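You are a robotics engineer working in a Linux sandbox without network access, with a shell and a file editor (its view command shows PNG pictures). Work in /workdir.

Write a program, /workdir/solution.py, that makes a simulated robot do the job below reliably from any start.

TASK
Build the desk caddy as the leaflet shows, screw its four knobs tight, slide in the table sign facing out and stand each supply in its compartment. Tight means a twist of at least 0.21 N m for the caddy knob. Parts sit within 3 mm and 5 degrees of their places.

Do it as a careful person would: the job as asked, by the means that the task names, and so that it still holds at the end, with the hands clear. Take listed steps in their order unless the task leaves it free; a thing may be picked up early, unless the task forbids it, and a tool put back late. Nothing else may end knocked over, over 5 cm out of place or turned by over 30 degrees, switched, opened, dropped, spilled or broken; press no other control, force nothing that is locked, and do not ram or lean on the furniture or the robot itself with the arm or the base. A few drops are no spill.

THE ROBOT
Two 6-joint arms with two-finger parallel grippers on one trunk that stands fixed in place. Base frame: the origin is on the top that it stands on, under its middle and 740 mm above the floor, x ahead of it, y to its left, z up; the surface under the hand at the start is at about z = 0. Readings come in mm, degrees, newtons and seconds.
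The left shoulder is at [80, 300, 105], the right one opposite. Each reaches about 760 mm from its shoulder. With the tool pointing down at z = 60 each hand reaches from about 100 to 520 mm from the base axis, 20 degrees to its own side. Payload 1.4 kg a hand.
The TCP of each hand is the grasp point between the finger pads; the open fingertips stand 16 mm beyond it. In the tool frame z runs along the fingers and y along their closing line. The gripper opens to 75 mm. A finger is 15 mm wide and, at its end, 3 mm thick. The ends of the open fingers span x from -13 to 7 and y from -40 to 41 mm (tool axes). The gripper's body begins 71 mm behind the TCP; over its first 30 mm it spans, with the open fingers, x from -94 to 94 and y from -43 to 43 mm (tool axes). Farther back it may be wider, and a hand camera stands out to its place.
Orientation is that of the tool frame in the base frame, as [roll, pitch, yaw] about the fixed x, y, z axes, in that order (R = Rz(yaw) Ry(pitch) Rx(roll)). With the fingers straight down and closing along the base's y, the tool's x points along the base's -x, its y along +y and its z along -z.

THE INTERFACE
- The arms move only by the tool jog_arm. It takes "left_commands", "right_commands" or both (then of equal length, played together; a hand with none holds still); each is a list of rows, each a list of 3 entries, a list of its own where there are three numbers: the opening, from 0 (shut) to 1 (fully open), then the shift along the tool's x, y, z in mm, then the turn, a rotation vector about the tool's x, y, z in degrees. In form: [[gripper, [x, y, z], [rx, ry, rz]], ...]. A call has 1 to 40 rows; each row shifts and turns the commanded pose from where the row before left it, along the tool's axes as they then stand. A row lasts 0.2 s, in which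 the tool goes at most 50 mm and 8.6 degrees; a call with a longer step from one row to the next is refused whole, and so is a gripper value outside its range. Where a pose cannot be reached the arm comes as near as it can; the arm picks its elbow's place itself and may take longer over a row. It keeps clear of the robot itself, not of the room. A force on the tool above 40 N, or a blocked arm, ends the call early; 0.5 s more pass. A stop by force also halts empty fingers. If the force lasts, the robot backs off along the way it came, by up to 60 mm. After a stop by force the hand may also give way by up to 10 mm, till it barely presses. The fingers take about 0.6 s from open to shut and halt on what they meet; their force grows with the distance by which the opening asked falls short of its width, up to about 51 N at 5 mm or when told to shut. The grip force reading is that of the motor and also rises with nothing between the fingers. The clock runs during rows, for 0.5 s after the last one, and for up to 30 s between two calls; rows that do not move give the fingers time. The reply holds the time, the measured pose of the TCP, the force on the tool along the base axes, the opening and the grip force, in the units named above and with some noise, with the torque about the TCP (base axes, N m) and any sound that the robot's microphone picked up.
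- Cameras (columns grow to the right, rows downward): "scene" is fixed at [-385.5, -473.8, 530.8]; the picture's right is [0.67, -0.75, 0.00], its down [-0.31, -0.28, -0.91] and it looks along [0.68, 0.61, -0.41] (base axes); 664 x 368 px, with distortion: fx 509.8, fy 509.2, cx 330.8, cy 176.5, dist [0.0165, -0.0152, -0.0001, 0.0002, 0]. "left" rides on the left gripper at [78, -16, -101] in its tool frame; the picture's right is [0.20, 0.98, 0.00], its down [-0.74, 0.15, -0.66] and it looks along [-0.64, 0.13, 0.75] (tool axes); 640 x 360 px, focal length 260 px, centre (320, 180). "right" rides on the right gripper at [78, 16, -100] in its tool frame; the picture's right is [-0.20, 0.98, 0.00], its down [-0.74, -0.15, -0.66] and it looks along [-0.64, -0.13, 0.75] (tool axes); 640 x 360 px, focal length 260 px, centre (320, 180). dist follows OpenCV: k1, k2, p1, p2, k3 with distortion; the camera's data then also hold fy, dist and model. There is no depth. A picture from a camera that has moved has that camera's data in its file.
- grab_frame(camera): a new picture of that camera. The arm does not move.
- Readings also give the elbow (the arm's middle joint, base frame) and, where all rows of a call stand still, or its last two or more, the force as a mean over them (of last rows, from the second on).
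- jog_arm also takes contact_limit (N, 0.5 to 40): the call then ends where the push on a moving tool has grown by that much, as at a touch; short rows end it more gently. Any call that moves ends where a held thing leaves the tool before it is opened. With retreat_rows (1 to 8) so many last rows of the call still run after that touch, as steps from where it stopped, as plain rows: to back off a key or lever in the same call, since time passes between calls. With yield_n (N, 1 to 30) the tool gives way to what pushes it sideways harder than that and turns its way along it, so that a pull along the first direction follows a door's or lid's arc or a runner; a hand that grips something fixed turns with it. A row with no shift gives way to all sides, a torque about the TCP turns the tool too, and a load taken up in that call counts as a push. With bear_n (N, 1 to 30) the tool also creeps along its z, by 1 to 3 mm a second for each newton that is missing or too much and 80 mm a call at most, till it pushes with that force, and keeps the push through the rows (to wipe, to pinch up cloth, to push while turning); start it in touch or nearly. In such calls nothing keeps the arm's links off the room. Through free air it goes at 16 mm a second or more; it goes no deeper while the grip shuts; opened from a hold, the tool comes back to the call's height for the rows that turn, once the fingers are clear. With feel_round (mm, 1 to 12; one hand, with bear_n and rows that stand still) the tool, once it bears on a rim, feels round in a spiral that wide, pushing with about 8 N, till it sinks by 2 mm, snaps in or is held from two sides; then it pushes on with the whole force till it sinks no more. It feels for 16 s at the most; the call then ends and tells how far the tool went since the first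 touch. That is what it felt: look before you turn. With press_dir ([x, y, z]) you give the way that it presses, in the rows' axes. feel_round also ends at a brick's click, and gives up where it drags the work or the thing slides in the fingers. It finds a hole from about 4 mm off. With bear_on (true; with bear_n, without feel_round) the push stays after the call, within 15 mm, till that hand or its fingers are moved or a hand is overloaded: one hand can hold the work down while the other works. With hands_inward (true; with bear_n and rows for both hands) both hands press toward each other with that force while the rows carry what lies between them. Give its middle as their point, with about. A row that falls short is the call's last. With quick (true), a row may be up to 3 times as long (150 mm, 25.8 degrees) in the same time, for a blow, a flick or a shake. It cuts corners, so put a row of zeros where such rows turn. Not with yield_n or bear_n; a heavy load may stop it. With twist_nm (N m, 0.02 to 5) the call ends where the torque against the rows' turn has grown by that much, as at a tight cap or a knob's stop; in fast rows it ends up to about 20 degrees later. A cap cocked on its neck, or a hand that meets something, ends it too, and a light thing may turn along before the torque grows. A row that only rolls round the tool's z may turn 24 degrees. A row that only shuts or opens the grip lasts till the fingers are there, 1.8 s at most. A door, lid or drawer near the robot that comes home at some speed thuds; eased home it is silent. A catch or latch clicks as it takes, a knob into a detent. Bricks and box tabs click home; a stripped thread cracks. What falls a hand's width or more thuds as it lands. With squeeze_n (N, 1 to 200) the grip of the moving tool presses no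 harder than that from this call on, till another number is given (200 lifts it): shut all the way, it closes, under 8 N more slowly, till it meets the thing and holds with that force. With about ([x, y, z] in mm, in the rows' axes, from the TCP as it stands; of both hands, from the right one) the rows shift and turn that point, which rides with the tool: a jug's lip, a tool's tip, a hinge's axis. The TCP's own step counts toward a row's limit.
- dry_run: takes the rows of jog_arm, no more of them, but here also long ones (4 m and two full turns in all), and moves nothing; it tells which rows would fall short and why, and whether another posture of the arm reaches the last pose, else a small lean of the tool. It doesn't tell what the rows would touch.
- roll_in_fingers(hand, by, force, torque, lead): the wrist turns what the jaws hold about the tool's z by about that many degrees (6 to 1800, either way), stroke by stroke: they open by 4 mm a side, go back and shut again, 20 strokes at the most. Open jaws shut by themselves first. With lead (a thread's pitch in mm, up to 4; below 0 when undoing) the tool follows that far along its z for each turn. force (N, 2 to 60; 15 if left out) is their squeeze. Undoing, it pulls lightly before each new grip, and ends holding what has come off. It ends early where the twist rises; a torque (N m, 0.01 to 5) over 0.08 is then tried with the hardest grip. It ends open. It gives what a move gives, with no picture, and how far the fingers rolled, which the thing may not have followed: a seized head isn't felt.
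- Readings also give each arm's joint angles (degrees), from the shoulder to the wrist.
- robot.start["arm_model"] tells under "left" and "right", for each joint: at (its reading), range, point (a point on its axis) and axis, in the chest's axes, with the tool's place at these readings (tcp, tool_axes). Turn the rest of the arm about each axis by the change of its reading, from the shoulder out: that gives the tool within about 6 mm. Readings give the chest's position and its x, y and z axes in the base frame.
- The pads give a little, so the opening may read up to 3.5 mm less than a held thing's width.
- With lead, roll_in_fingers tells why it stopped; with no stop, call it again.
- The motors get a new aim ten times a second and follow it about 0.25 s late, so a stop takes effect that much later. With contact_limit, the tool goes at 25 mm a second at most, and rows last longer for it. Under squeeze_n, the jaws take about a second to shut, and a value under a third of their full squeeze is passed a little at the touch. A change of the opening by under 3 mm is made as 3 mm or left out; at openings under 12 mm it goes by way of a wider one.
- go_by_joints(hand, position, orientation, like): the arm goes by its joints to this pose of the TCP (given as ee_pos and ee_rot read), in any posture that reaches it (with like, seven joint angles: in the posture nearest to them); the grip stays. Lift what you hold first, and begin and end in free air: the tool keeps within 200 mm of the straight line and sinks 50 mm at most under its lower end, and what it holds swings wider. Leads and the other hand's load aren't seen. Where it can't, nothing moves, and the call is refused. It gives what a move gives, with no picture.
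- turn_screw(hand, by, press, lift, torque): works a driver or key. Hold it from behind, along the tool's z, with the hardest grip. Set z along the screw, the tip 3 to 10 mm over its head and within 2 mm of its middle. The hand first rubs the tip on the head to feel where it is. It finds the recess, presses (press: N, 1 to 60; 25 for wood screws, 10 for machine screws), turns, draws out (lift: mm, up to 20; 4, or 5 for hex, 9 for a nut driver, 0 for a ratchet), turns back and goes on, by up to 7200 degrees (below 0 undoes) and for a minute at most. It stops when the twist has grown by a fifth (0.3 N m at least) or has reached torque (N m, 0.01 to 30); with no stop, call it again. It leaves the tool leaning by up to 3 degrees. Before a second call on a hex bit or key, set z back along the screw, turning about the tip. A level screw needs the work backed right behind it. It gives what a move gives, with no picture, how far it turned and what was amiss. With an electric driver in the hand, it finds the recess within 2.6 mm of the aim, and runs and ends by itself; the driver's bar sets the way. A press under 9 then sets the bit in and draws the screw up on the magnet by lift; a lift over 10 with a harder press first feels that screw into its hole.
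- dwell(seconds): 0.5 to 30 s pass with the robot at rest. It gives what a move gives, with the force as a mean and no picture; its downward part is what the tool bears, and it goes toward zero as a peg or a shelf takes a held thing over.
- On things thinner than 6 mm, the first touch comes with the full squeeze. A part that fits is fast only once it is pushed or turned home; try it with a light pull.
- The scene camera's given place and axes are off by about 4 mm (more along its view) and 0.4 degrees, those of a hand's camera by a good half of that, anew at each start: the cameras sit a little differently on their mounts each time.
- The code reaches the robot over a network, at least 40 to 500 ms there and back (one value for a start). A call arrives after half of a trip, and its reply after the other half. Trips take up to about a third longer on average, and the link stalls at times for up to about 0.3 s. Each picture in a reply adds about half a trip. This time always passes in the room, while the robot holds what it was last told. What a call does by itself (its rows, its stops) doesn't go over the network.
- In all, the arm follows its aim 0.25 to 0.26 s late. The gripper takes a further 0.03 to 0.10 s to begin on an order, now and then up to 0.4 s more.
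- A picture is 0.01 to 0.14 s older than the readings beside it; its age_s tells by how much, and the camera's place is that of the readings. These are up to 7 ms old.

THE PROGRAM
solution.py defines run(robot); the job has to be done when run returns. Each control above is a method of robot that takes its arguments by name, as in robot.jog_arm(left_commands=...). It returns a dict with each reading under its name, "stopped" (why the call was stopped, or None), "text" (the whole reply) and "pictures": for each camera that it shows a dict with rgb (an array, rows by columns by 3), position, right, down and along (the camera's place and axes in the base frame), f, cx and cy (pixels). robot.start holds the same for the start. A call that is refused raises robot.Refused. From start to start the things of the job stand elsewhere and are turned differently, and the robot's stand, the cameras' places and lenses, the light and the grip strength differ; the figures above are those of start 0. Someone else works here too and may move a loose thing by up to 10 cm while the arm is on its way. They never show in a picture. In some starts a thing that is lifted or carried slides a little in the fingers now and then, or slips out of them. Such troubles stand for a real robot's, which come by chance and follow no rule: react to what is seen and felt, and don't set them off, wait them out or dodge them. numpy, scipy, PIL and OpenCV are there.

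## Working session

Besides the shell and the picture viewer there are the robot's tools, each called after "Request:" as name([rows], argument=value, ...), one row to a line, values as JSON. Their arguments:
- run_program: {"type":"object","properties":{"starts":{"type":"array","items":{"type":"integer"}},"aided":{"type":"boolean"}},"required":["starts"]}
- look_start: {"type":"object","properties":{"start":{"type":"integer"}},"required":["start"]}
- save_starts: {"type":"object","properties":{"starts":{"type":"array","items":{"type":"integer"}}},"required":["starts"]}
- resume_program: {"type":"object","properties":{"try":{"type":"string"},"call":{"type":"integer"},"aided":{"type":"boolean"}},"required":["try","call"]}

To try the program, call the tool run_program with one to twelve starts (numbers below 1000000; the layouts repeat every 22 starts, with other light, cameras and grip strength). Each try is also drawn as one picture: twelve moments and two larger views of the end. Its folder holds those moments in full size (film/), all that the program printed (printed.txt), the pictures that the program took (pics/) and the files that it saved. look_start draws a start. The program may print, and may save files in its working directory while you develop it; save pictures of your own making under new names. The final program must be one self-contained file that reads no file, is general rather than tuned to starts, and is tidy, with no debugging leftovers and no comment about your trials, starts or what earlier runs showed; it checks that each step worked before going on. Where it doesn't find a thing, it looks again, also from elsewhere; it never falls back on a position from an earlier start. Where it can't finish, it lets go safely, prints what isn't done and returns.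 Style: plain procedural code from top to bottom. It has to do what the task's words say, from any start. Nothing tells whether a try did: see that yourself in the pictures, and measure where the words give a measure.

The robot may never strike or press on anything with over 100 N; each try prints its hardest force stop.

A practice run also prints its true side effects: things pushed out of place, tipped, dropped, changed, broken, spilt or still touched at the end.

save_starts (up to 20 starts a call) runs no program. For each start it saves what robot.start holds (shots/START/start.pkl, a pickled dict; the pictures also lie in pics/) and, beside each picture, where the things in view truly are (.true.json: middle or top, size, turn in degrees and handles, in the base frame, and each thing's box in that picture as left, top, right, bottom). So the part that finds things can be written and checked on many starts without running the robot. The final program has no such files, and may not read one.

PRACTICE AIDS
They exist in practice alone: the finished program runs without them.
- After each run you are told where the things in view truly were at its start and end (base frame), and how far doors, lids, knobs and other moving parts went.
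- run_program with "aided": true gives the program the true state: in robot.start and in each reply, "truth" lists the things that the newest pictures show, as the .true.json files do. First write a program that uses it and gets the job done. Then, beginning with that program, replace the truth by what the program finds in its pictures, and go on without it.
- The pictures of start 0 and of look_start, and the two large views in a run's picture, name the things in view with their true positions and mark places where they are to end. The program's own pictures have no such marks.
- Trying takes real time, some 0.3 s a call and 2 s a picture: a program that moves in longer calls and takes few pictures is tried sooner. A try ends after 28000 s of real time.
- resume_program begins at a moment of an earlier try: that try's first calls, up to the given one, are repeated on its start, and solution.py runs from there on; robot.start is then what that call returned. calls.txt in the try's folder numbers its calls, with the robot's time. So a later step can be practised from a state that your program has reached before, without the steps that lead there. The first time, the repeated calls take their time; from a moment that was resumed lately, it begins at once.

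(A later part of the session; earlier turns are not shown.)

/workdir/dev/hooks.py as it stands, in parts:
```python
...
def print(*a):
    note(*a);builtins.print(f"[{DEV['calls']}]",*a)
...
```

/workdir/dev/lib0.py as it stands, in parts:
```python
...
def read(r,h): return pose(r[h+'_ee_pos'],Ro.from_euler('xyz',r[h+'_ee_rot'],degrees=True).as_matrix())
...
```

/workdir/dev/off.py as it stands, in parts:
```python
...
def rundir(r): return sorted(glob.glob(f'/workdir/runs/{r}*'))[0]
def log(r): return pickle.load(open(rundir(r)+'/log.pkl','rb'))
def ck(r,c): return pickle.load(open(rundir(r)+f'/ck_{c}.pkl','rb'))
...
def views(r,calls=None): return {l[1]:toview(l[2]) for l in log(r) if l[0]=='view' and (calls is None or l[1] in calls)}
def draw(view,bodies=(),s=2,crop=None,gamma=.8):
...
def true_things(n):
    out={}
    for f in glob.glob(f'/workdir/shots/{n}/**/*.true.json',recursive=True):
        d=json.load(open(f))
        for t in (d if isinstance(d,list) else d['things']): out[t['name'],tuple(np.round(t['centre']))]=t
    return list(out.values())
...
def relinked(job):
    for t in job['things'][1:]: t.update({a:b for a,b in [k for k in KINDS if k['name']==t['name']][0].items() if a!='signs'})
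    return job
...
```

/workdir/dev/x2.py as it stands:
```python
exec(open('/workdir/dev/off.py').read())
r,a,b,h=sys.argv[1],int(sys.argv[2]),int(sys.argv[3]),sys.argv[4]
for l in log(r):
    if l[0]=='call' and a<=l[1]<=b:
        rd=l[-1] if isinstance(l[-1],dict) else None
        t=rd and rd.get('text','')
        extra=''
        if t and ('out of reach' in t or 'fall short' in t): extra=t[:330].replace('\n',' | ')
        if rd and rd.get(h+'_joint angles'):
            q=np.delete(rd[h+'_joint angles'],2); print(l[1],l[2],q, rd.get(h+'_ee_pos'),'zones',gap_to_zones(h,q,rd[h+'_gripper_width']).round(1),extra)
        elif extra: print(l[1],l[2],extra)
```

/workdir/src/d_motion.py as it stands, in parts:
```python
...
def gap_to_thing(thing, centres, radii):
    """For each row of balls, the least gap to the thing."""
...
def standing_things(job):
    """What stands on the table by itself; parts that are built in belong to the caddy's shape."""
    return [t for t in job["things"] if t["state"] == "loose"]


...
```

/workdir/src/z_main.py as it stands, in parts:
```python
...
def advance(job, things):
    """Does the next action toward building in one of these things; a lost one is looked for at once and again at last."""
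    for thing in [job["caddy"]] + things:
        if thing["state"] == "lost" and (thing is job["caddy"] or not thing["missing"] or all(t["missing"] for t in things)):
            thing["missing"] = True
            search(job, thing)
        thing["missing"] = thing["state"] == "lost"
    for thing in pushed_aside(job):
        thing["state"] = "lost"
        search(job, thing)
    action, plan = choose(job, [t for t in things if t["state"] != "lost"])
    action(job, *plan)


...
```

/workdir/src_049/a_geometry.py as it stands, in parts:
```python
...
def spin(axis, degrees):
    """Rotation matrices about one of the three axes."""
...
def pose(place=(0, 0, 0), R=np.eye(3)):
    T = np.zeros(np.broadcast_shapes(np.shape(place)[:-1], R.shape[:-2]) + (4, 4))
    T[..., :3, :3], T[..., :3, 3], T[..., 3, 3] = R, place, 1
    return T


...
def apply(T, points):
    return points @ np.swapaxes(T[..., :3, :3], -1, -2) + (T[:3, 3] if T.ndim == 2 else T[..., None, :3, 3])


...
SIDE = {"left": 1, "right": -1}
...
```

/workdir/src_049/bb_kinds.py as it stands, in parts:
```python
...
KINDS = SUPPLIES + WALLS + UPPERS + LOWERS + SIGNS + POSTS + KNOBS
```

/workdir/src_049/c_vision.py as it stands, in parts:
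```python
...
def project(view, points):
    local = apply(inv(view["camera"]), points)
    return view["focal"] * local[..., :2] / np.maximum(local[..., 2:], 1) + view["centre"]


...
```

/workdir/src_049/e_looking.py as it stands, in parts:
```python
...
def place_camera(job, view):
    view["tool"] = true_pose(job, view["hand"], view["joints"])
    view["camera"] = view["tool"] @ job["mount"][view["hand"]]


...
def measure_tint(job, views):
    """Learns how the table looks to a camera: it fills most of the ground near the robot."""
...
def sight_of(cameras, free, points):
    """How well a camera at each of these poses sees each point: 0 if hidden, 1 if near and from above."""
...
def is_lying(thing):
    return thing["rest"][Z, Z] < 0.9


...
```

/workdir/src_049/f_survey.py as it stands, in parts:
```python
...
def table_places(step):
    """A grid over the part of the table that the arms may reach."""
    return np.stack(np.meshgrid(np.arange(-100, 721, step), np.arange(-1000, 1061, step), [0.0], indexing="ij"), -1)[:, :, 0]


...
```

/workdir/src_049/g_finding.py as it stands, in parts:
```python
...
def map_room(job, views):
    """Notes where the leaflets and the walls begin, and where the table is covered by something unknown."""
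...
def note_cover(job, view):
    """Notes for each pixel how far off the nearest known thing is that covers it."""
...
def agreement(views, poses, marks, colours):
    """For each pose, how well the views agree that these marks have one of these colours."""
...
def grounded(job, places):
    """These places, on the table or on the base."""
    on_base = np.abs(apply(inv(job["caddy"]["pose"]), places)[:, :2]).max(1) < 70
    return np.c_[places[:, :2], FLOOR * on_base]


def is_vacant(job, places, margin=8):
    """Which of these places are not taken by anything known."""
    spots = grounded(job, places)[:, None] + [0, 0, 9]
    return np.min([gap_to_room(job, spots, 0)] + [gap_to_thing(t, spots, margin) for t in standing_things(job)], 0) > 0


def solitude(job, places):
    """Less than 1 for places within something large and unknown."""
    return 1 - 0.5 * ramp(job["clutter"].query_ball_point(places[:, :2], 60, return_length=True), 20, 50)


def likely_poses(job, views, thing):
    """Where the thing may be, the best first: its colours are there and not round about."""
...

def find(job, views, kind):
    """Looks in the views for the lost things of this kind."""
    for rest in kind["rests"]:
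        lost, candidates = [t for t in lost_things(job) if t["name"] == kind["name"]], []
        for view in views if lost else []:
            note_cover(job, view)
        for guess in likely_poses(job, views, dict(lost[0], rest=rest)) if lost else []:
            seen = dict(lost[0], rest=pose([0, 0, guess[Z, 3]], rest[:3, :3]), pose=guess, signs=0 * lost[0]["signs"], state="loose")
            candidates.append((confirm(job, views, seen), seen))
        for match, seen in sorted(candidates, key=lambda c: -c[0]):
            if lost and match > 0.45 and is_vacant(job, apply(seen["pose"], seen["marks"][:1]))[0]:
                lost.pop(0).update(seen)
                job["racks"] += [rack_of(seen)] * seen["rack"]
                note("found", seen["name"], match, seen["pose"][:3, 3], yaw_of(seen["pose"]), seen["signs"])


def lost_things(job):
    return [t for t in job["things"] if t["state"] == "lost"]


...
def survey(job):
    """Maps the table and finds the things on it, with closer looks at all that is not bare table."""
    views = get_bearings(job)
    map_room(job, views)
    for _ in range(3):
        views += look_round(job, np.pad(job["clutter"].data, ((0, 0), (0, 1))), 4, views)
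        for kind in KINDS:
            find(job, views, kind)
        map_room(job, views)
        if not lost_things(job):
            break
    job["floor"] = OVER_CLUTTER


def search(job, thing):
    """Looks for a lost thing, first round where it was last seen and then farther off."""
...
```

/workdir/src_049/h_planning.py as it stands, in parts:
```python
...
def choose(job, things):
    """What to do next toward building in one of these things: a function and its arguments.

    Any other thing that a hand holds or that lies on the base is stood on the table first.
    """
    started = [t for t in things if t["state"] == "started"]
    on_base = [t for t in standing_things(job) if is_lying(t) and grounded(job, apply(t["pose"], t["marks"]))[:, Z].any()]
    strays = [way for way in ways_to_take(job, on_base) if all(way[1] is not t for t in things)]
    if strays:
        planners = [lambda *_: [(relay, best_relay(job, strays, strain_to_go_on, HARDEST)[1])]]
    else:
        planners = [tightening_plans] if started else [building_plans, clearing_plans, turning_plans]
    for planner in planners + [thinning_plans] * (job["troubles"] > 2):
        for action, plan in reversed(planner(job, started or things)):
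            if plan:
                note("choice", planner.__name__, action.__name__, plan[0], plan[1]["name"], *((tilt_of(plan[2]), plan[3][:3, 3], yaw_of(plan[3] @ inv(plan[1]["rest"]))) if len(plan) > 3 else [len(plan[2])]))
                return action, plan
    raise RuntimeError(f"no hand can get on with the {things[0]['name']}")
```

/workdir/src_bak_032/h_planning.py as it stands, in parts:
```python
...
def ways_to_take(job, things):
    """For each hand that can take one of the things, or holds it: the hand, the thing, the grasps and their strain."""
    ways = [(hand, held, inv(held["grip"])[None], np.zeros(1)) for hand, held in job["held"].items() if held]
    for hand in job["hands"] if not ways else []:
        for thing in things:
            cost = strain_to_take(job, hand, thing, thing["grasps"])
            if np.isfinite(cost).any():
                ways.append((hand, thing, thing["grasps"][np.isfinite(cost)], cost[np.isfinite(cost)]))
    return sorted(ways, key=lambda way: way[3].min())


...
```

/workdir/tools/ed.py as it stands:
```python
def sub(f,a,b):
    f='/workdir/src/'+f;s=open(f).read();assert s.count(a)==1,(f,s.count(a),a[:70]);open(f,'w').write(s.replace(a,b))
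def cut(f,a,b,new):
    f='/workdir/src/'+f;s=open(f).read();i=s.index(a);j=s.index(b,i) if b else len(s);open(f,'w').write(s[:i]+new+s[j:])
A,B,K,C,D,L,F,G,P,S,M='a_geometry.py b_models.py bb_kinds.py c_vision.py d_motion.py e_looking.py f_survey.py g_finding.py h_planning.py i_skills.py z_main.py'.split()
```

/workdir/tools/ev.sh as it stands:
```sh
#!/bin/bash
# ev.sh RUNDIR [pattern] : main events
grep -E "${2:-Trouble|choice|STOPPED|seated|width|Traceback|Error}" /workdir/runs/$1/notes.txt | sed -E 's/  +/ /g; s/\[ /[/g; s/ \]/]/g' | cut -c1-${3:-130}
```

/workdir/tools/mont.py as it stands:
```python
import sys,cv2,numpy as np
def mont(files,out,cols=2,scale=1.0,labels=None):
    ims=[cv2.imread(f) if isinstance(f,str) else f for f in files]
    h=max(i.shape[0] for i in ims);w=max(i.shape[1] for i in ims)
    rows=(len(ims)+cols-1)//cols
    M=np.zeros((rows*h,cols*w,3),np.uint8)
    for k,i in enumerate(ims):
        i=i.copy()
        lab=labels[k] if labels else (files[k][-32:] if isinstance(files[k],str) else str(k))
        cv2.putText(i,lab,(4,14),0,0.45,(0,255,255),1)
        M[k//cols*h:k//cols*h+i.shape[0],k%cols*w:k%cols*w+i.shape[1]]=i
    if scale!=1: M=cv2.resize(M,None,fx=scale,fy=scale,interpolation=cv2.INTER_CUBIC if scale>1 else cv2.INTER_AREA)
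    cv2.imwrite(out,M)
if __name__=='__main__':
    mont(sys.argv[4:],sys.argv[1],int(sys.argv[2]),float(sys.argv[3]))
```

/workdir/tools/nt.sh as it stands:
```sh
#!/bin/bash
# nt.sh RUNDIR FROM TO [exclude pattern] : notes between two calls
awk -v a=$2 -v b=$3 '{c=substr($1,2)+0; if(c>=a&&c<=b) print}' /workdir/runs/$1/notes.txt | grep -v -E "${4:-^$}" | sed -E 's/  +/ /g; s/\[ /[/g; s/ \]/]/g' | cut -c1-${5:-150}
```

```bash
cd /workdir && grep -n "post" runs/049_start352/notes.txt | head -60 | cut -c1-200
```

```text
547:[144 246s] likely post 0.7 [290. 584.] 40.0
548:[144 246s] likely post 0.68 [230. 524.] 140.0
549:[144 246s] likely post 0.62 [-100.  242.] 150.0
550:[144 246s] likely post 0.52 [320. 632.] -100.0
551:[144 246s] likely post 0.51 [ 350. -502.] -100.0
552:[144 246s] likely post 0.5 [-100. -292.] 90.0
553:[144 246s] likely post 0.48 [ 362. -442.] 180.0
554:[144 246s] likely post 0.46 [ -88. -124.] 40.0
555:[144 246s] likely post 0.46 [-100. -580.] 50.0
557:[144 246s] locate post 0.99 0.92 [   1.45   -4.56   -1.24    0.45    0.35 -142.21]
559:[144 246s] locate post 0.99 0.93 [-1.53  0.41 -1.   -0.44  0.5  -0.17]
561:[144 246s] locate post 0.9 0.87 [-0.6   2.19 -4.06 -0.39  0.17  0.01]
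563:[144 246s] locate post 0.75 0.89 [-27.96   9.08   7.81  -0.35  -0.86  31.76]
565:[144 246s] locate post 0.8 0.86 [-33.72   6.08   0.44  -0.03   0.2    7.46]
567:[144 246s] locate post 0.46 0.9 [-44.93  13.09   1.55  -0.4    0.3   90.25]
568:[144 246s] confirm post [302.75 595.25] [0.91 0.92 0.79 0.66 0.69 0.41]
570:[144 246s] locate post 0.99 0.89 [  -1.05   -1.3    -1.84    0.58   -0.17 -106.6 ]
572:[144 246s] locate post 0.98 0.91 [-1.69 -1.21 -1.73  0.31 -0.19  0.58]
574:[144 246s] locate post 1.0 0.88 [ 0.94 -0.88 -0.95  0.32  0.14  1.02]
576:[144 246s] locate post 0.97 0.9 [ 3.58  0.45 -4.14  1.36 -1.36  0.97]
578:[144 246s] locate post 0.86 0.88 [ 6.22 -3.18 -3.04  0.33 -1.    1.5 ]
580:[144 246s] locate post 0.9 0.87 [-1.13 -1.3   0.49  0.2  -0.23  6.6 ]
581:[144 246s] confirm post [232.44 523.73] [0.88 0.89 0.88 0.87 0.76 0.79]
583:[144 246s] locate post 0.7 0.97 [   7.4     6.69   -0.98    2.29   -0.23 -149.8 ]
585:[144 246s] locate post 0.13 0.0 [-1.71 -8.59 -0.41  0.04  0.57 -0.39]
587:[144 246s] locate post 0.27 0.0 [  4.47   2.06   0.34  -0.15  -0.34 101.45]
588:[144 246s] confirm post [-109.76  239.91] [0.69 0.   0.  ]
590:[144 246s] locate post 0.88 0.93 [  -3.89   -2.29   -2.96   -0.06   -0.52 -133.3 ]
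592:[144 246s] locate post 0.93 0.9 [ -2.05   2.47   0.29   0.33  -0.43 -92.8 ]
594:[144 246s] locate post 0.96 0.85 [ 0.66 -1.86 -1.78  0.26 -0.04 -1.03]
596:[144 246s] locate post 0.57 0.86 [ 10.73  -3.85  -4.41   0.23  -1.15 -19.5 ]
598:[144 246s] locate post 0.83 0.92 [  -8.92   -9.58    1.39   -0.15   -0.14 -150.22]
600:[144 246s] locate post 0.55 0.94 [12.94  4.62  0.07 -0.81 -0.86  0.1 ]
601:[144 246s] confirm post [318.04 633.32] [0.82 0.84 0.82 0.49 0.76 0.52]
603:[144 246s] locate post 0.15 0.15 [ -17.11   22.89   -3.39   -0.95    0.23 -163.67]
605:[144 246s] locate post 0.19 0.2 [ -4.34 -14.55  -0.85  -0.26  -0.16  95.94]
607:[144 246s] locate post 0.37 0.16 [   9.56   19.55  -10.15    0.77   -0.87 -179.76]
608:[144 246s] confirm post [ 350. -502.] [0 0 0]
610:[144 246s] locate post 0.2 0.8 [ 9.61 13.38 -1.33  0.52  0.67 89.97]
612:[144 246s] locate post 0.46 0.0 [ -3.69  10.79   2.29  -0.2   -2.22 179.83]
613:[144 246s] confirm post [-100. -292.] [0 0]
615:[144 246s] locate post 0.45 0.17 [ -9.08  -3.88  -3.74   0.47   0.71 -14.68]
617:[144 246s] locate post 0.29 0.09 [   8.25  -16.51   -0.67   -0.1     0.07 -150.86]
619:[144 246s] locate post 0.22 0.14 [-5.89 10.66 -3.86 -0.14 -0.02 43.98]
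621:[144 246s] locate post 0.12 0.09 [ 15.41  14.96  -2.7    0.15  -0.07 128.98]
623:[144 246s] locate post 0.56 0.1 [-10.92 -30.07  10.28  -0.12   0.38  89.  ]
625:[144 246s] locate post 0.39 0.12 [ -21.87  -11.21   -6.65   -0.52    0.26 -179.35]
626:[144 246s] confirm post [ 362. -442.] [0 0 0 0 0 0]
628:[144 246s] locate post 0.1 0.72 [-16.01   1.19  -2.36  -0.11   0.46  33.52]
630:[144 246s] locate post 0.17 0.51 [-19.26  -8.2    0.37   0.69   0.24  35.76]
632:[144 246s] locate post 0.77 0.02 [-36.44  -8.44   5.55   2.32  -0.23 140.02]
634:[144 246s] locate post 0.57 0.72 [-6.39 28.91  1.03  0.77 -4.19 15.24]
635:[144 246s] confirm post [-111.48 -105.96] [0.   0.   0.   0.41]
637:[144 246s] locate post 0.23 0.92 [ -7.77   7.27  -0.76   0.25   0.71 128.29]
639:[144 246s] locate post 0.23 0.43 [  5.22   9.31   2.35  -0.52  -0.3  129.99]
640:[144 246s] confirm post [-100. -580.] [0 0]
641:[144 246s] found post 0.89 [232.44 523.73   0.  ] 34.84 [ 0.   -2.49 -3.77 -1.28]
642:[144 246s] found post 0.87 [302.75 595.25   0.  ] -12.09 [ 0.   -0.03 -0.03 -0.01]
643:[144 246s] found post 0.83 [318.04 633.32   0.  ] -144.51 [-0.   -0.08 -0.11 -0.04]
644:[144 246s] likely post 0.78 [ 219.07 -932.47] 50.0
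```

```bash
cd /workdir && sed -n 644,800p runs/049_start352/notes.txt | grep "likely post\|confirm post\|found post" | cut -c1-200; cat > dev/x4.py <<'EOF'
exec(open('/workdir/dev/off.py').read())
for t in true_things(0): print(t['name'],t['centre'])
job=relinked(ck('049_start352',172))
V=views('049_start352'); V={c:v for c,v in V.items() if c<=172}
P=np.array([325,504,35.]);ims=[]
best=sorted(V,key=lambda c:-sight_of(V[c]['camera'],V[c]['free'],P[None])[0])[:8]
for c in best:
    v=V[c];p=project(v,P[None])[0];print(c,p,sight_of(v['camera'],v['free'],P[None]))
    im=draw(v,[],2,(640-p[0],360-p[1],110,80));o=np.zeros((320,440,3),np.uint8);o[:im.shape[0],:im.shape[1]]=im[:320,:440];ims.append(o)
cv2.imwrite('/workdir/v/v2.png',np.vstack([np.hstack(ims[:4]),np.hstack(ims[4:8])]))
EOF
python3 dev/x4.py
```

```text
[144 246s] likely post 0.78 [ 219.07 -932.47] 50.0
[144 246s] likely post 0.74 [183.53 486.93] -40.0
[144 246s] likely post 0.72 [ 375.81 -534.32] 100.0
[144 246s] likely post 0.68 [ 219.07 -803.53] -50.0
[144 246s] likely post 0.67 [178.61 307.71] 70.0
[144 246s] likely post 0.67 [ 396.93 -449.53] -130.0
[144 246s] likely post 0.66 [ 213.53 -209.07] -40.0
[144 246s] likely post 0.65 [ 203.03 -866.5 ] 30.0
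[144 246s] likely post 0.64 [ 358.97 -731.5 ] -150.0
[144 246s] confirm post [ 235.28 -900.25] [0.42 0.35]
[144 246s] confirm post [186.1  442.97] [0.   0.31 0.56 0.43 0.49 0.  ]
[144 246s] confirm post [ 390.14 -518.3 ] [0.   0.   0.   0.28]
[144 246s] confirm post [ 250.61 -775.57] [0.   0.38 0.28 0.  ]
[144 246s] confirm post [201.6  347.56] [0.16 0.   0.   0.32 0.   0.53]
[144 246s] confirm post [ 422.2  -482.66] [0.   0.   0.   0.   0.   0.15]
[144 246s] confirm post [ 241.86 -208.73] [0.   0.   0.   0.18 0.   0.2 ]
[144 246s] confirm post [ 232.17 -907.39] [0.  0.  0.3 0. ]
[144 246s] confirm post [ 306.29 -760.31] [0.   0.25 0.35 0.26 0.  ]
[144 246s] found post 0.49 [186.1  442.97  12.  ] 117.05 [-0.04 -0.17 -0.3  -0.18]
caddy base [263.0, 215.0, 40.0]
corner post [325.0, 504.0, 33.0]
yellow caddy wall [294.0, 405.0, 36.0]
green caddy wall [338.0, 405.0, 36.0]
blue caddy wall [250.0, 405.0, 36.0]
lower divider [255.0, 45.0, 35.0]
upper divider [295.0, 45.0, 35.0]
table sign [190.0, 45.0, 30.0]
crayon tube [364.0, 60.0, 51.0]
glue stick [125.0, -156.0, 55.0]
glue bottle [73.0, 125.0, 65.0]
pencil tube [219.0, -61.0, 56.0]
caddy knob [404.0, 351.0, 7.0]
caddy knob [400.0, 182.0, 7.0]
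caddy knob [140.0, -47.0, 7.0]
caddy knob [373.0, -66.0, 7.0]
26 [289.45  44.35] [1.]
121 [481.17 112.4 ] [1.]
124 [401.37  60.99] [0.68]
17 [553.52 135.76] [0.67]
104 [621.03  80.8 ] [0.23]
72 [446.58 293.62] [0.2]
98 [332.07  87.54] [0.19]
110 [323.72  63.09] [0.18]
```

View /workdir/v/v2.png

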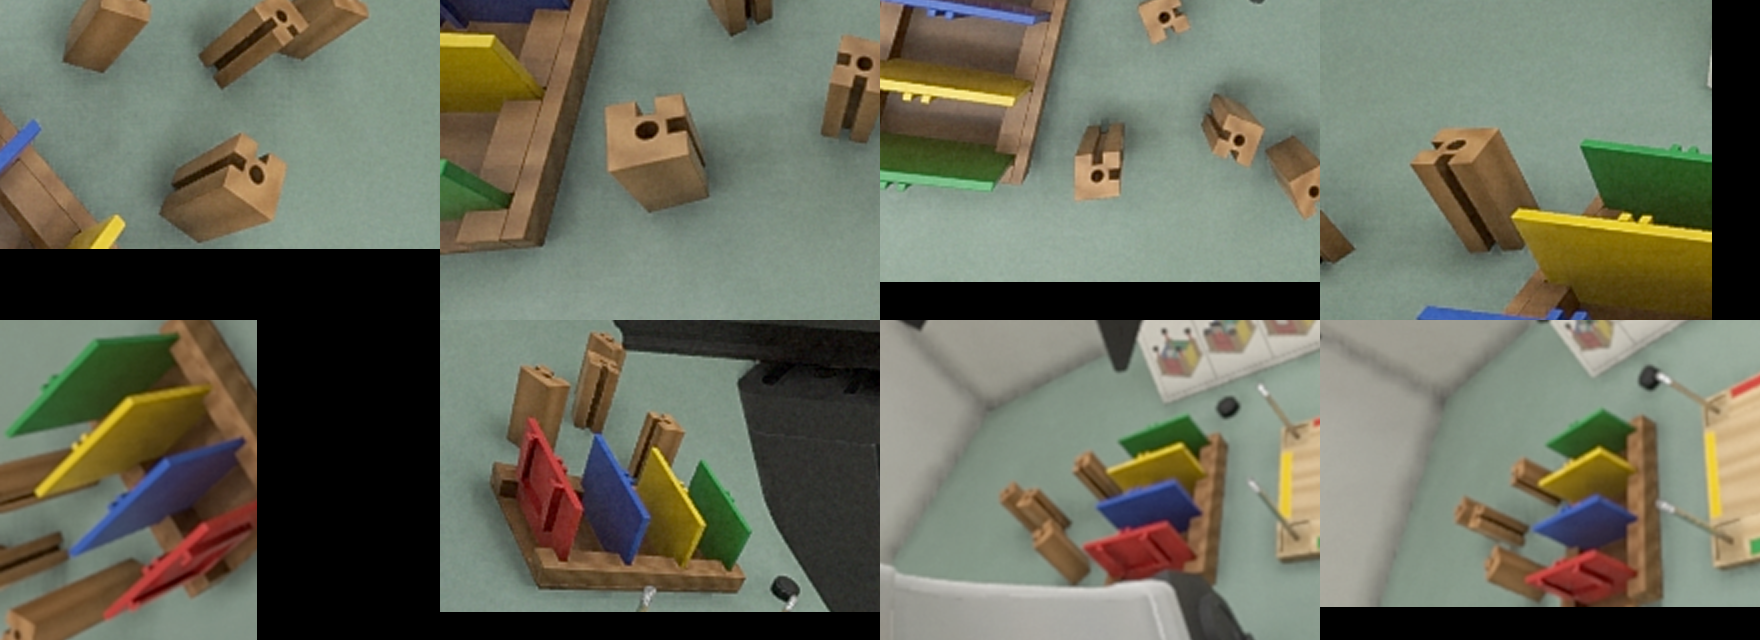

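```bash
cd /workdir && ls dev/*.py | tr '\n' ' '; cat > dev/x5.py <<'EOF'
exec(open('/workdir/dev/off.py').read())
job=relinked(ck('049_start352',172))
V=[]
for c,v in views('049_start352').items():
    if c<=144 and v['width']<5 and v['joints'][3]<100 and v['hand'] in job['hands']: v['call']=c;place_camera(job,v);V.append(v)
print([v['call'] for v in V])
for h in SIDE: measure_tint(job,[v for v in V if v['hand']==h])
for t in job['things']:
    if t['name'] in('post','knob'): t['state']='lost';t['rest']=t['rests'][0]
for v in V: note_cover(job,v)
post=[t for t in job['things'] if t['name']=='post'][0]
marks,colours,(reach,_,length)=post['marks'],post['colours'],post['model']['bounds'][1]
for P in ([326,504,0],[232,524,0],[303,595,0]):
    P=np.array([P],float)
    print(P,'vacant',is_vacant(job,P),'sol',solitude(job,P),'first',agreement(V,pose(P),marks[:3],colours),agreement(V,pose(P),[(0,0,15+length)],colours))
    poses=(pose(P[:,None],spin(Z,np.arange(0,90.,10)))).reshape(-1,4,4)
    about=np.array([*(spin(Z,np.arange(0,360.0,90))@[reach+14,0,0.7*length]),(0,0,length+14)])
    print(agreement(V,poses,marks,colours),agreement(V,poses,about,colours))
places=grounded(job,table_places(6).reshape(-1,3));places=places[is_vacant(job,places)&(places[:,Z]==0)]
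first=agreement(V,pose(places),marks[:3],colours)-agreement(V,pose(places),[(0,0,15+length)],colours)/2
s=first*solitude(job,places);o=np.argsort(-s);near=np.linalg.norm(places[o][:,:2]-[326,504],axis=1)<8
print('ranks',np.nonzero(near)[0],s[o][near],'cut',s[o][700])
likely_poses(job,V,post)
EOF
python3 dev/x5.py
```

```text
dev/bench.py dev/dbg.py dev/e1.py dev/e2.py dev/e3.py dev/e4.py dev/e5.py dev/e6.py dev/f1.py dev/fr1.py dev/fr2.py dev/g1.py dev/g2.py dev/g3.py dev/g4.py dev/g5.py dev/g6.py dev/g7.py dev/g8.py dev/g9.py dev/hooks.py dev/k1.py dev/lay.py dev/lib0.py dev/m1.py dev/m2.py dev/m3.py dev/m4.py dev/m5.py dev/map.py dev/models0.py dev/off.py dev/p1.py dev/r1.py dev/r2.py dev/r3.py dev/r4.py dev/replay.py dev/s1.py dev/s2.py dev/s3.py dev/sc1.py dev/sc10.py dev/sc2.py dev/sc3.py dev/sc4.py dev/sc5.py dev/sc6.py dev/sc7.py dev/sc8.py dev/sc9.py dev/stub0.py dev/t1.py dev/t10.py dev/t11.py dev/t12.py dev/t13.py dev/t14.py dev/t15.py dev/t16.py dev/t17.py dev/t18.py dev/t2.py dev/t3.py dev/t4.py dev/t5.py dev/t6.py dev/t7.py dev/t8.py dev/t9.py dev/txt.py dev/u1.py dev/u10.py dev/u11.py dev/u12.py dev/u2.py dev/u3.py dev/u4.py dev/u5.py dev/u6.py dev/u7.py dev/u8.py dev/u9.py dev/v1.py dev/v2.py dev/v3.py dev/v4.py dev/v5.py dev/v6.py dev/v7.py dev/v8.py dev/v9.py dev/vis0.py dev/w1.py dev/w10.py dev/w2.py dev/w3.py dev/w4.py dev/w5.py dev/w6.py dev/w7.py dev/w8.py dev/w9.py dev/x1.py dev/x10.py dev/x11.py dev/x2.py dev/x3.py dev/x4.py dev/x5.py dev/x6.py dev/x7.py dev/x8.py dev/x9.py [17, 20, 23, 26, 29, 32, 35, 38, 43, 46, 49, 52, 55, 58, 61, 64, 69, 72, 75, 78, 81, 84, 87, 90, 95, 98, 101, 104, 107, 110, 113, 116, 121, 124, 127, 130, 135, 138, 141, 144]
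[[326. 504.   0.]] vacant [ True] sol [1.] first [0.98] [0.68]
[0.98 0.98 0.98 0.98 0.98 0.98 0.98 0.98 0.98] [0.29 0.34 0.39 0.36 0.38 0.41 0.39 0.43 0.47]
[[232. 524.   0.]] vacant [ True] sol [1.] first [0.98] [0.74]
[0.98 0.98 0.98 0.98 0.98 0.98 0.98 0.94 0.96] [0.42 0.39 0.38 0.4  0.41 0.38 0.34 0.38 0.39]
[[303. 595.   0.]] vacant [ True] sol [1.] first [0.68] [0.42]
[0.7  0.71 0.72 0.72 0.75 0.74 0.73 0.71 0.7 ] [0.51 0.52 0.42 0.62 0.52 0.53 0.51 0.51 0.51]
ranks [ 12  51  64 125 130 266] [0.84 0.76 0.73 0.64 0.64 0.54] cut 0.35437968856325
likely post 0.7 [290. 584.] 40.0
likely post 0.69 [320. 632.] -100.0
likely post 0.69 [326. 506.] 10.0
likely post 0.68 [230. 524.] 140.0
likely post 0.62 [266. 380.] 120.0
likely post 0.62 [-100.  242.] 150.0
likely post 0.61 [224. 374.] 130.0
likely post 0.6 [278.  74.] -130.0
likely post 0.52 [308. 404.] 40.0
```

```bash
cd /workdir && grep -h " found " runs/04[0-9]*/notes.txt | python3 -c "
import sys,re
import collections
d=collections.defaultdict(list)
for l in sys.stdin:
    m=re.search(r'found (.*?) ([\d.]+) \[(.*?)\]',l)
    if m:
        z=float(m.group(3).split()[2]); d[m.group(1),z>6].append(float(m.group(2)))
for k,v in sorted(d.items()): print(k,len(v),sorted(v)[:12])
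"; grep -n "def is_lying" -A3 src/*.py; grep -n "def locate(" -A32 src/e_looking.py
```

```text
('blue wall', False) 31 [0.53, 0.54, 0.54, 0.54, 0.55, 0.55, 0.6, 0.61, 0.62, 0.62, 0.62, 0.62]
('crayon tube', False) 39 [0.48, 0.54, 0.59, 0.6, 0.62, 0.62, 0.65, 0.68, 0.68, 0.69, 0.7, 0.7]
('crayon tube', True) 1 [0.72]
('glue bottle', False) 28 [0.62, 0.71, 0.74, 0.74, 0.76, 0.76, 0.76, 0.77, 0.77, 0.78, 0.78, 0.78]
('glue bottle', True) 4 [0.6, 0.8, 0.81, 0.83]
('glue stick', False) 32 [0.58, 0.71, 0.71, 0.71, 0.74, 0.75, 0.77, 0.78, 0.78, 0.78, 0.79, 0.8]
('glue stick', True) 1 [0.71]
('green wall', False) 31 [0.69, 0.74, 0.76, 0.76, 0.76, 0.78, 0.78, 0.79, 0.79, 0.81, 0.81, 0.82]
('knob', False) 130 [0.47, 0.54, 0.55, 0.57, 0.58, 0.59, 0.6, 0.6, 0.62, 0.62, 0.62, 0.63]
('lower divider', False) 31 [0.46, 0.49, 0.55, 0.68, 0.69, 0.72, 0.74, 0.76, 0.78, 0.78, 0.8, 0.82]
('pencil tube', False) 47 [0.61, 0.65, 0.7, 0.73, 0.73, 0.73, 0.73, 0.78, 0.79, 0.81, 0.81, 0.82]
('post', False) 123 [0.49, 0.52, 0.69, 0.7, 0.72, 0.75, 0.76, 0.77, 0.77, 0.78, 0.79, 0.8]
('post', True) 1 [0.49]
('red wall', False) 31 [0.73, 0.77, 0.79, 0.81, 0.81, 0.81, 0.82, 0.83, 0.83, 0.83, 0.84, 0.86]
('table sign', False) 31 [0.58, 0.6, 0.6, 0.6, 0.61, 0.62, 0.63, 0.63, 0.64, 0.65, 0.68, 0.68]
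('upper divider', False) 31 [0.62, 0.63, 0.65, 0.72, 0.74, 0.76, 0.76, 0.77, 0.77, 0.78, 0.79, 0.8]
('yellow wall', False) 31 [0.78, 0.82, 0.83, 0.83, 0.83, 0.84, 0.85, 0.86, 0.87, 0.87, 0.87, 0.88]
src/e_looking.py:224:def is_lying(thing):
src/e_looking.py-225-    return thing["rest"][Z, Z] < 0.9
src/e_looking.py-226-
src/e_looking.py-227-
271:def locate(job, view, thing, span=6, tries=1):
272-    """Fits a standing thing to this view within span of where it was; tells how well it matches, 0 if it is not there."""
273-    around = scene(job, view, thing)[1:] + [rack_of(thing)] * thing["rack"]
274-    seen, count = fit_on_table(view, thing, around, span, tries), len(thing["signs"])
275-    if count > 1:
276-        if count == 2:
277-            signs = face_signs(view, [seen, fit_on_table(view, thing, around, span, tries, 180)], around)
278-        else:
279-            signs = groove_signs(view, [seen] + around)
280-        signs = np.maximum(signs - signs.max(), -3) * min(1.0, 200 / np.linalg.norm((view["camera"] - seen["pose"])[:3, 3])) ** 2
281-        note("signs", signs, thing["signs"])
282-        signs += thing["signs"] * is_near(thing["pose"], seen["pose"], 25)
283-        if signs.argmax():
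284-            seen = fit_on_table(view, seen, around, 12, tries, 360 / count * signs.argmax())
285-        seen["signs"] = np.roll(signs, -signs.argmax())
286-    note("locate", thing["name"], seen["share"], seen["match"] / max(seen["share"], 0.01), offset(thing["pose"], seen["pose"]))
287-    if seen["share"] < 0.4 or seen["match"] < 0.3 * seen["share"]:
288-        return 0
289-    thing.update(seen)
290-    return seen["match"]
291-
292-
293-def own_axes(T, leeway):
294-    """A leeway along and about the outer axes, put into those of the pose T."""
295-    return (np.reshape(leeway, (2, 3)) @ np.abs(T[:3, :3])).ravel()
296-
297-
298-def fit_in_hand(view, thing, around, start, expected, rough):
299-    """How well the held thing matches this view when it is fitted from this start, and its pose in the tool frame."""
300-    bodies, leeway = [dict(thing, pose=start)] + around, own_axes(thing["grip"], IN_FINGERS)
301-    fit(view, bodies, leeway * own_axes(thing["grip"], [1, 0.3, 1, 0.2, 1, 0.2]), expected, rough)
302-    share = fit(view, bodies, leeway, expected, ROUGH_TO_FINE[3:])
303-    colours = colour_match(view, bodies, share)
```

```bash
cd /workdir && grep -H " found post 0.[45]" runs/04[0-9]*/notes.txt | cut -c1-150; python3 - <<'EOF'
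exec(open('/workdir/tools/ed.py').read())
sub(G,'''def find(job, views, kind):
    """Looks in the views for the lost things of this kind."""''','''def has_room(job, thing):
    """Whether the thing can be where it is supposed to be, without being inside anything known."""
    marks = apply(thing["pose"], thing["marks"])
    return is_vacant(job, marks[:1])[0] and (thing["rack"] or all(gap_to_thing(rack, marks[None], 0) > 0 for rack in job["racks"]))


def find(job, views, kind, least=0.45):
    """Looks in the views for the lost things of this kind, which must match this well; lying ones a little better."""''')
sub(G,'''            if lost and match > 0.45 and is_vacant(job, apply(seen["pose"], seen["marks"][:1]))[0]:''','''            if lost and match > least + 0.08 * is_lying(seen) and has_room(job, seen):''')
sub(G,'''        for kind in KINDS:
            find(job, views, kind)
        map_room(job, views)
''','''        for least in (0.6, 0.45):
            for kind in KINDS:
                find(job, views, kind, least)
            map_room(job, views)
''')
sub(M,'''    action, plan = choose(job, [t for t in things if t["state"] != "lost"])
    action(job, *plan)
''','''    action, plan = choose(job, [t for t in things if t["state"] != "lost"])
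    action(job, *plan)
''')
sub(P,'''    raise RuntimeError(f"no hand can get on with the {things[0]['name']}")''','''    for thing in things:
        if thing["state"] == "loose" and job["troubles"] % 4 == 1:
            thing["state"] = "lost"
    raise RuntimeError(f"no hand can get on with the {things[0]['name']}")''')
sub(P,'''    Any other thing that a hand holds or that lies on the base is stood on the table first.
''','''    Any other thing that a hand holds or that lies on the base is stood on the table first.
    Where there is no plan, the things are now and then looked for anew.
''')
EOF
cat > dev/x6.py <<'EOF'
exec(open('/workdir/dev/off.py').read())
import time
r=sys.argv[1]
job=relinked(pickle.load(open(sorted(glob.glob(rundir(r)+'/ck_*.pkl'),key=lambda f:int(f.split('_')[-1][:-4]))[0],'rb')))
old={id(t):t['pose'].copy() for t in job['things'] if 'pose' in t}
V=[]
first=min(int(f.split('_')[-1][:-4]) for f in glob.glob(rundir(r)+'/ck_*.pkl'))
for c,v in views(r).items():
    if c<=first and v['width']<5 and v['joints'][3]<100 and v['hand'] in job['hands']: v['call']=c;place_camera(job,v);V.append(v)
for h in job['hands']: measure_tint(job,[v for v in V if v['hand']==h])
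for t in job['things'][1:]: t['state']='lost';t['rest']=t['rests'][0]
job['racks']=[]
def note(*a):
    if a[0]=='found': print(*[np.round(x,2) if not isinstance(x,str) else x for x in a[1:4]],end='; ')
map_room(job,V)
for least in (0.6,0.45):
    t0=time.time()
    for kind in KINDS: find(job,V,kind,least)
    map_room(job,V);print('\nPASS',least,round(time.time()-t0),[t['name'] for t in lost_things(job)])
EOF
python3 dev/x6.py 049_start352
```

```text
runs/044_start327/notes.txt:[144 212s] found post 0.52 [ 96.36 555.74   0.  ] -43.13 [-0.01 -0.84 -1.03 -0.23]
runs/049_start352/notes.txt:[144 246s] found post 0.49 [186.1  442.97  12.  ] 117.05 [-0.04 -0.17 -0.3  -0.18]
runs/049_start363/notes.txt:[145 236s] found post 0.49 [105.33 552.16   0.  ] -93.72 [ 0.   -1.16 -1.47 -0.31]
glue bottle 0.8 [ 73.31 124.88   0.  ]; crayon tube 0.86 [366.52  59.4    0.  ]; glue stick 0.89 [ 125.97 -157.67    0.  ]; pencil tube 0.86 [221.01 -60.83   0.  ]; red wall 0.83 [203.47 405.01   5.  ]; yellow wall 0.88 [290.65 402.34   5.  ]; green wall 0.69 [337.02 405.42   5.  ]; upper divider 0.88 [295.78  45.02   5.  ]; table sign 0.75 [189.93  45.34   5.  ]; post 0.88 [232.46 523.73   0.  ]; post 0.87 [302.7  595.38   0.  ]; post 0.86 [323.7  505.38   0.  ]; post 0.83 [318.05 633.32   0.  ]; knob 0.73 [406.81 352.12   0.  ]; knob 0.72 [141.78 -47.23   0.  ]; knob 0.7 [375.23 -65.21   0.  ]; knob 0.6 [400.44 180.8    0.  ]; 
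PASS 0.6 39 ['blue wall', 'lower divider']
blue wall 0.55 [248.77 404.66   5.  ]; lower divider 0.87 [256.04  45.08   5.  ]; 
PASS 0.45 9 []
```

```bash
cd /workdir && bash tools/nt.sh 049_start364 1084 1135 "signs" 190 | cut -c1-190 | head -60; python3 dev/x2.py 049_start364 1090 1096 right | cut -c1-200
```

```text
[1087 1606s] locate caddy 0.75 0.65 [2.57 1.83 -0.3 0.36 0.12 2.35]
[1087 1606s] CHECKPOINT before knob
[1087 1606s] direct knob inf
[1087 1606s] choice building_plans relay left knob 20.0 [233.76 226.96 0.] -117.57
[1092 1628s] locate knob 0.51 0.53 [-9.54 -3.6 -2.29 0.59 0.07 0.]
[1093 1628s] reach miss [-13.18 -0.47 -22.33 0.25 -0.2 0.39]
[1094 1631s] lag [1.44 1.33 1.11 2.42 -1.31 1.] [-14.11 -6.09 -13.47]
[1094 1631s] Trouble: something is in the hand's way
[1095 1633s] CHECKPOINT before knob
[1095 1633s] direct knob inf
[1095 1633s] choice building_plans relay right knob 20.0 [359.26 -351.78 0.] 54.55
[1100 1654s] locate knob 0.96 0.88 [-0.29 -3.86 2.34 -0.5 0.01 0.]
[1101 1654s] CHECKPOINT before knob
[1101 1654s] direct knob inf
[1101 1654s] choice building_plans relay right knob 20.0 [262.27 -373.88 0.] -136.98
[1104 1667s] locate knob 0.93 0.9 [0.79 -0.76 0.24 0.25 -0.25 0.]
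[1105 1667s] CHECKPOINT before knob
[1105 1667s] direct knob inf
[1105 1667s] choice building_plans relay right knob 30.0 [392.87 -379.45 0.] 65.16
[1108 1680s] locate knob 0.91 0.75 [0.44 0.95 0.85 -0.31 0.1 -0.]
[1109 1680s] reach miss [16.17 1.25 -28.01 -1.59 1.22 -1.45]
[1110 1682s] lag [0.72 3.1 3.03 6.61 -1.79 2.43] [2.88 -0.62 -26.98]
[1110 1682s] Trouble: something is in the hand's way
[1111 1684s] CHECKPOINT before knob
[1111 1684s] direct knob inf
[1111 1684s] choice building_plans relay right knob 20.0 [335.75 -387.7 0.] -156.56
[1114 1699s] locate knob 0.97 0.89 [-0.92 -0.27 -0.81 0.18 -0.17 0.]
[1115 1699s] CHECKPOINT before knob
[1115 1699s] direct knob inf
[1115 1699s] choice building_plans relay right knob 20.0 [100.37 94.71 0.] -39.37
[1118 1712s] locate knob 0.93 0.9 [-0.51 0. -0.05 -0.26 0.19 -0.]
[1119 1712s] CHECKPOINT before knob
[1119 1712s] direct knob inf
[1119 1712s] choice clearing_plans slide_caddy right green wall 10.0 [152. -23.77 -0.3] -108.07
[1122 1746s] locate caddy 0.87 0.72 [-2.49 -1.75 0.3 -0.3 0.33 0.2]
[1123 1746s] reach miss [1.79 -0.13 -35.04 0.1 0.44 0.21]
[1124 1749s] lag [0.04 0.16 -0.2 -0.11 0.16 -0.07] [0.53 0.25 0.09]
[1125 1749s] locate caddy 0.87 0.74 [0.08 0.25 -0.17 -0. -0.22 -0.11]
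[1125 1749s] reach miss [0.26 0.85 -0.17 -0.08 -0.37 -0.01]
[1126 1750s] settle [1.43 -0.1 -0.69 0.11 0.01 -0.2]
[1127 1752s] width 7.9 8.8
[1132 1759s] locate caddy 0.87 0.71 [1.56 1.85 0.06 -0.02 0.67 5.69]
[1132 1759s] CHECKPOINT before knob
[1132 1759s] direct knob inf
[1132 1759s] choice building_plans relay right knob 30.0 [248.13 -438.73 0.] -141.53
[1135 1772s] locate knob 0.62 0.72 [1.49 -0.37 -3.58 -0.04 0.02 0.]
1091 jog_arm [-14.8 -30.5  85.4  74.7  90.2   0. ] [262.0, -353.7, 335.7] zones 118.4 
1094 jog_arm [-14.8 -30.5  85.4  74.7  90.2   0. ] [262.0, -353.8, 335.8] zones 118.4 
1095 jog_arm [-14.8 -30.5  85.3  74.7  90.2   0. ] [262.0, -353.8, 335.9] zones 118.6 
```

```bash
cd /workdir && python3 dev/x2.py 049_start364 1088 1096 left | cut -c1-120; python3 dev/x2.py 049_start364 1105 1112 right | cut -c1-120; cat > dev/x7.py <<'EOF'
exec(open('/workdir/dev/off.py').read())
r='049_start364';job=relinked(ck(r,1087))
print([(t['name'],t['pose'][:3,3].round()) for t in standing_things(job)],job['caddy']['pose'][:2,3])
V=views(r,[1092,1100,1104,1108,1114,1135]);ims=[]
for c,v in V.items():
    k=[t for t in v['things'] if t['name']=='knob' and t['state']=='loose']
    ims.append(draw(v,k,1))
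cv2.imwrite('/workdir/v/v2.png',np.vstack([np.hstack(ims[:3]),np.hstack(ims[3:6])]))
for l in log(r):
    if l[0]=='call' and l[1] in (1094,1110): print(l[-1]['left_wrist_force'],l[-1]['right_wrist_force'],l[-1]['left_moment'],l[-1]['right_moment'])
EOF
python3 dev/x7.py; bash tools/ev.sh 049_start364 "choice\|Trouble" 150 | sed -n '/^\[1087/,/^\[1270/p'
```

```text
1089 jog_arm [-15.8 -29.4  84.6  75.   89.8   0. ] [264.8, 357.4, 335.0] zones 119.0 
1091 jog_arm [ 70.4  47.4  57.7  69.5  68.7 103.5] [132.6, -201.7, 66.0] zones 26.5 
1094 jog_arm [ 71.3  47.3  58.2  68.5  70.  105.3] [129.0, -205.1, 63.1] zones 20.8 
1095 jog_arm [ 71.4  50.   40.5  83.6  69.5 105. ] [126.8, -206.0, 120.1] zones 41.0 
1105 dry_run right hand would fall short: row 3 (row 3: the arm would meet the robot's body; short by 19.0 mm and 1.0 de
1107 jog_arm [ 40.6   5.8 124.1  82.   81.3   2.6] [125.8, -207.6, 77.7] zones 22.1 
1110 jog_arm [ 40.7   5.3 125.5  80.3  80.8   2.5] [123.5, -208.0, 72.3] zones 18.3 
1111 jog_arm [ 40.7   3.1 121.3  86.4  82.8   3.9] [128.0, -209.9, 97.1] zones 31.7 
[('caddy', array([187., -59.,  -0.])), ('glue bottle', array([  38., -156.,    0.])), ('crayon tube', array([393., -96.,   0.])), ('glue stick', array([ 398., -166.,    0.])), ('pencil tube', array([ 319., -151.,    0.])), ('table sign', array([ 190., -256.,    5.])), ('knob', array([ 118., -209.,    0.]))] [187.   -58.77]Traceback (most recent call last):
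  File "/workdir/dev/x7.py", line 7, in <module>
    ims.append(draw(v,k,1))
               ~~~~^^^^^^^
  File "<string>", line 18, in draw
KeyError: 'model'
```

View /workdir/v/v2.png

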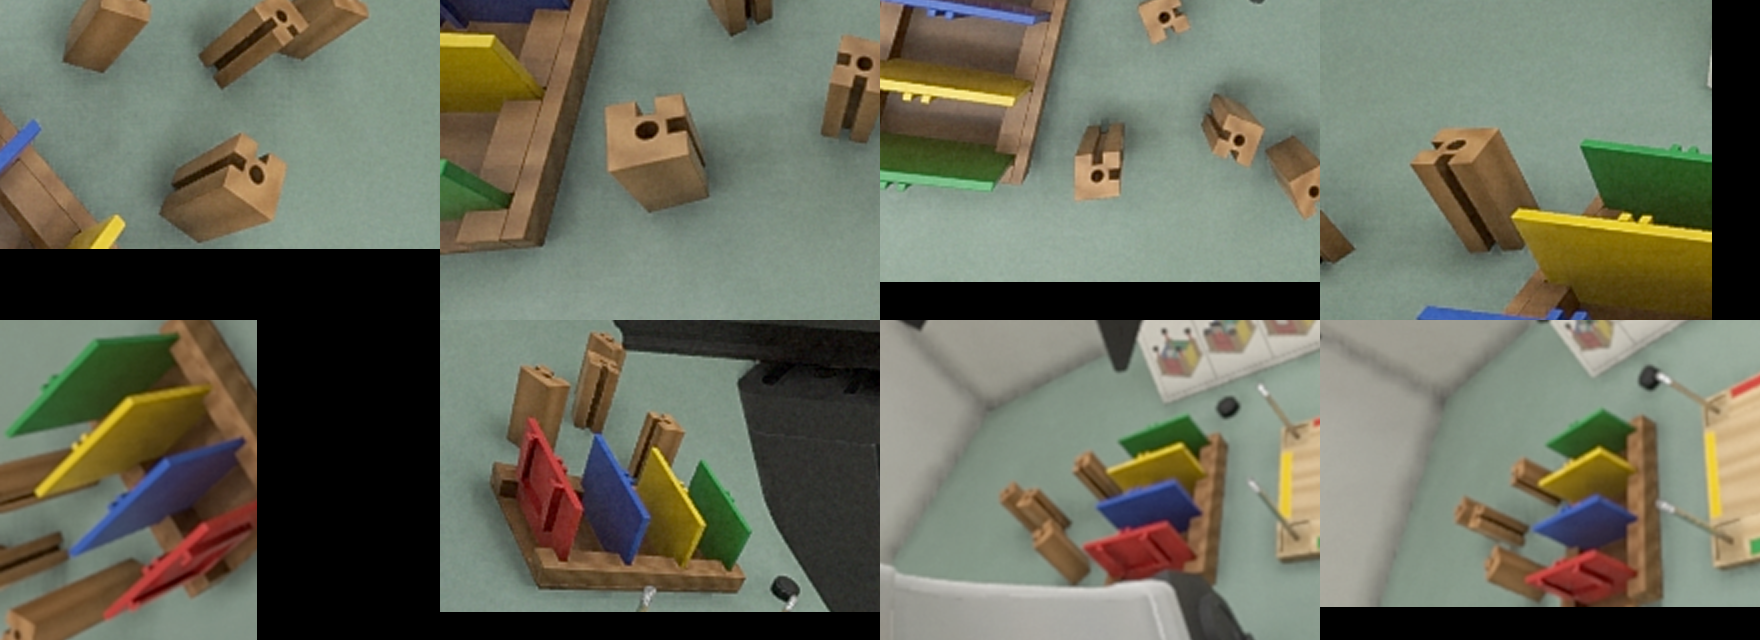

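```bash
cd /workdir && cat > dev/x7.py <<'EOF'
exec(open('/workdir/dev/off.py').read())
r='049_start364';job=relinked(ck(r,1087))
V=views(r,[1092,1100,1104,1108,1114,1135]);ims=[]
for c,v in V.items(): ims.append(draw(v,[],1))
cv2.imwrite('/workdir/v/v2.png',np.vstack([np.hstack(ims[:3]),np.hstack(ims[3:6])]))
for l in log(r):
    if l[0]=='call' and l[1] in (1094,1110):
        print(l[-1]['left_wrist_force'],l[-1]['right_wrist_force'],l[-1]['left_moment'],l[-1]['right_moment'],l[-1]['stopped']); print([x for x in l[-1]['text'].split('\n') if not x.startswith(('left_','right_','chest','t:'))])
EOF
python3 dev/x7.py; bash tools/ev.sh 049_start364 "choice\|Trouble" 150 | awk -F'[][ ]' '$2>=1135 && $2<1200'
```

```text
[1.9, 3.9, 6.2] [0.3, 1.0, -3.2] [0.71, -0.37, -0.24] [-0.02, -0.1, -0.07] None
["left joints allow a turn about the tool's z of: [40.0, -10.0]"]
[0.5, -2.4, 2.5] [3.0, -2.3, 27.1] [-0.05, 0.02, 0.05] [2.43, -2.01, -0.61] None
["right joints allow a turn about the tool's z of: [50.0, -10.0]"]
```

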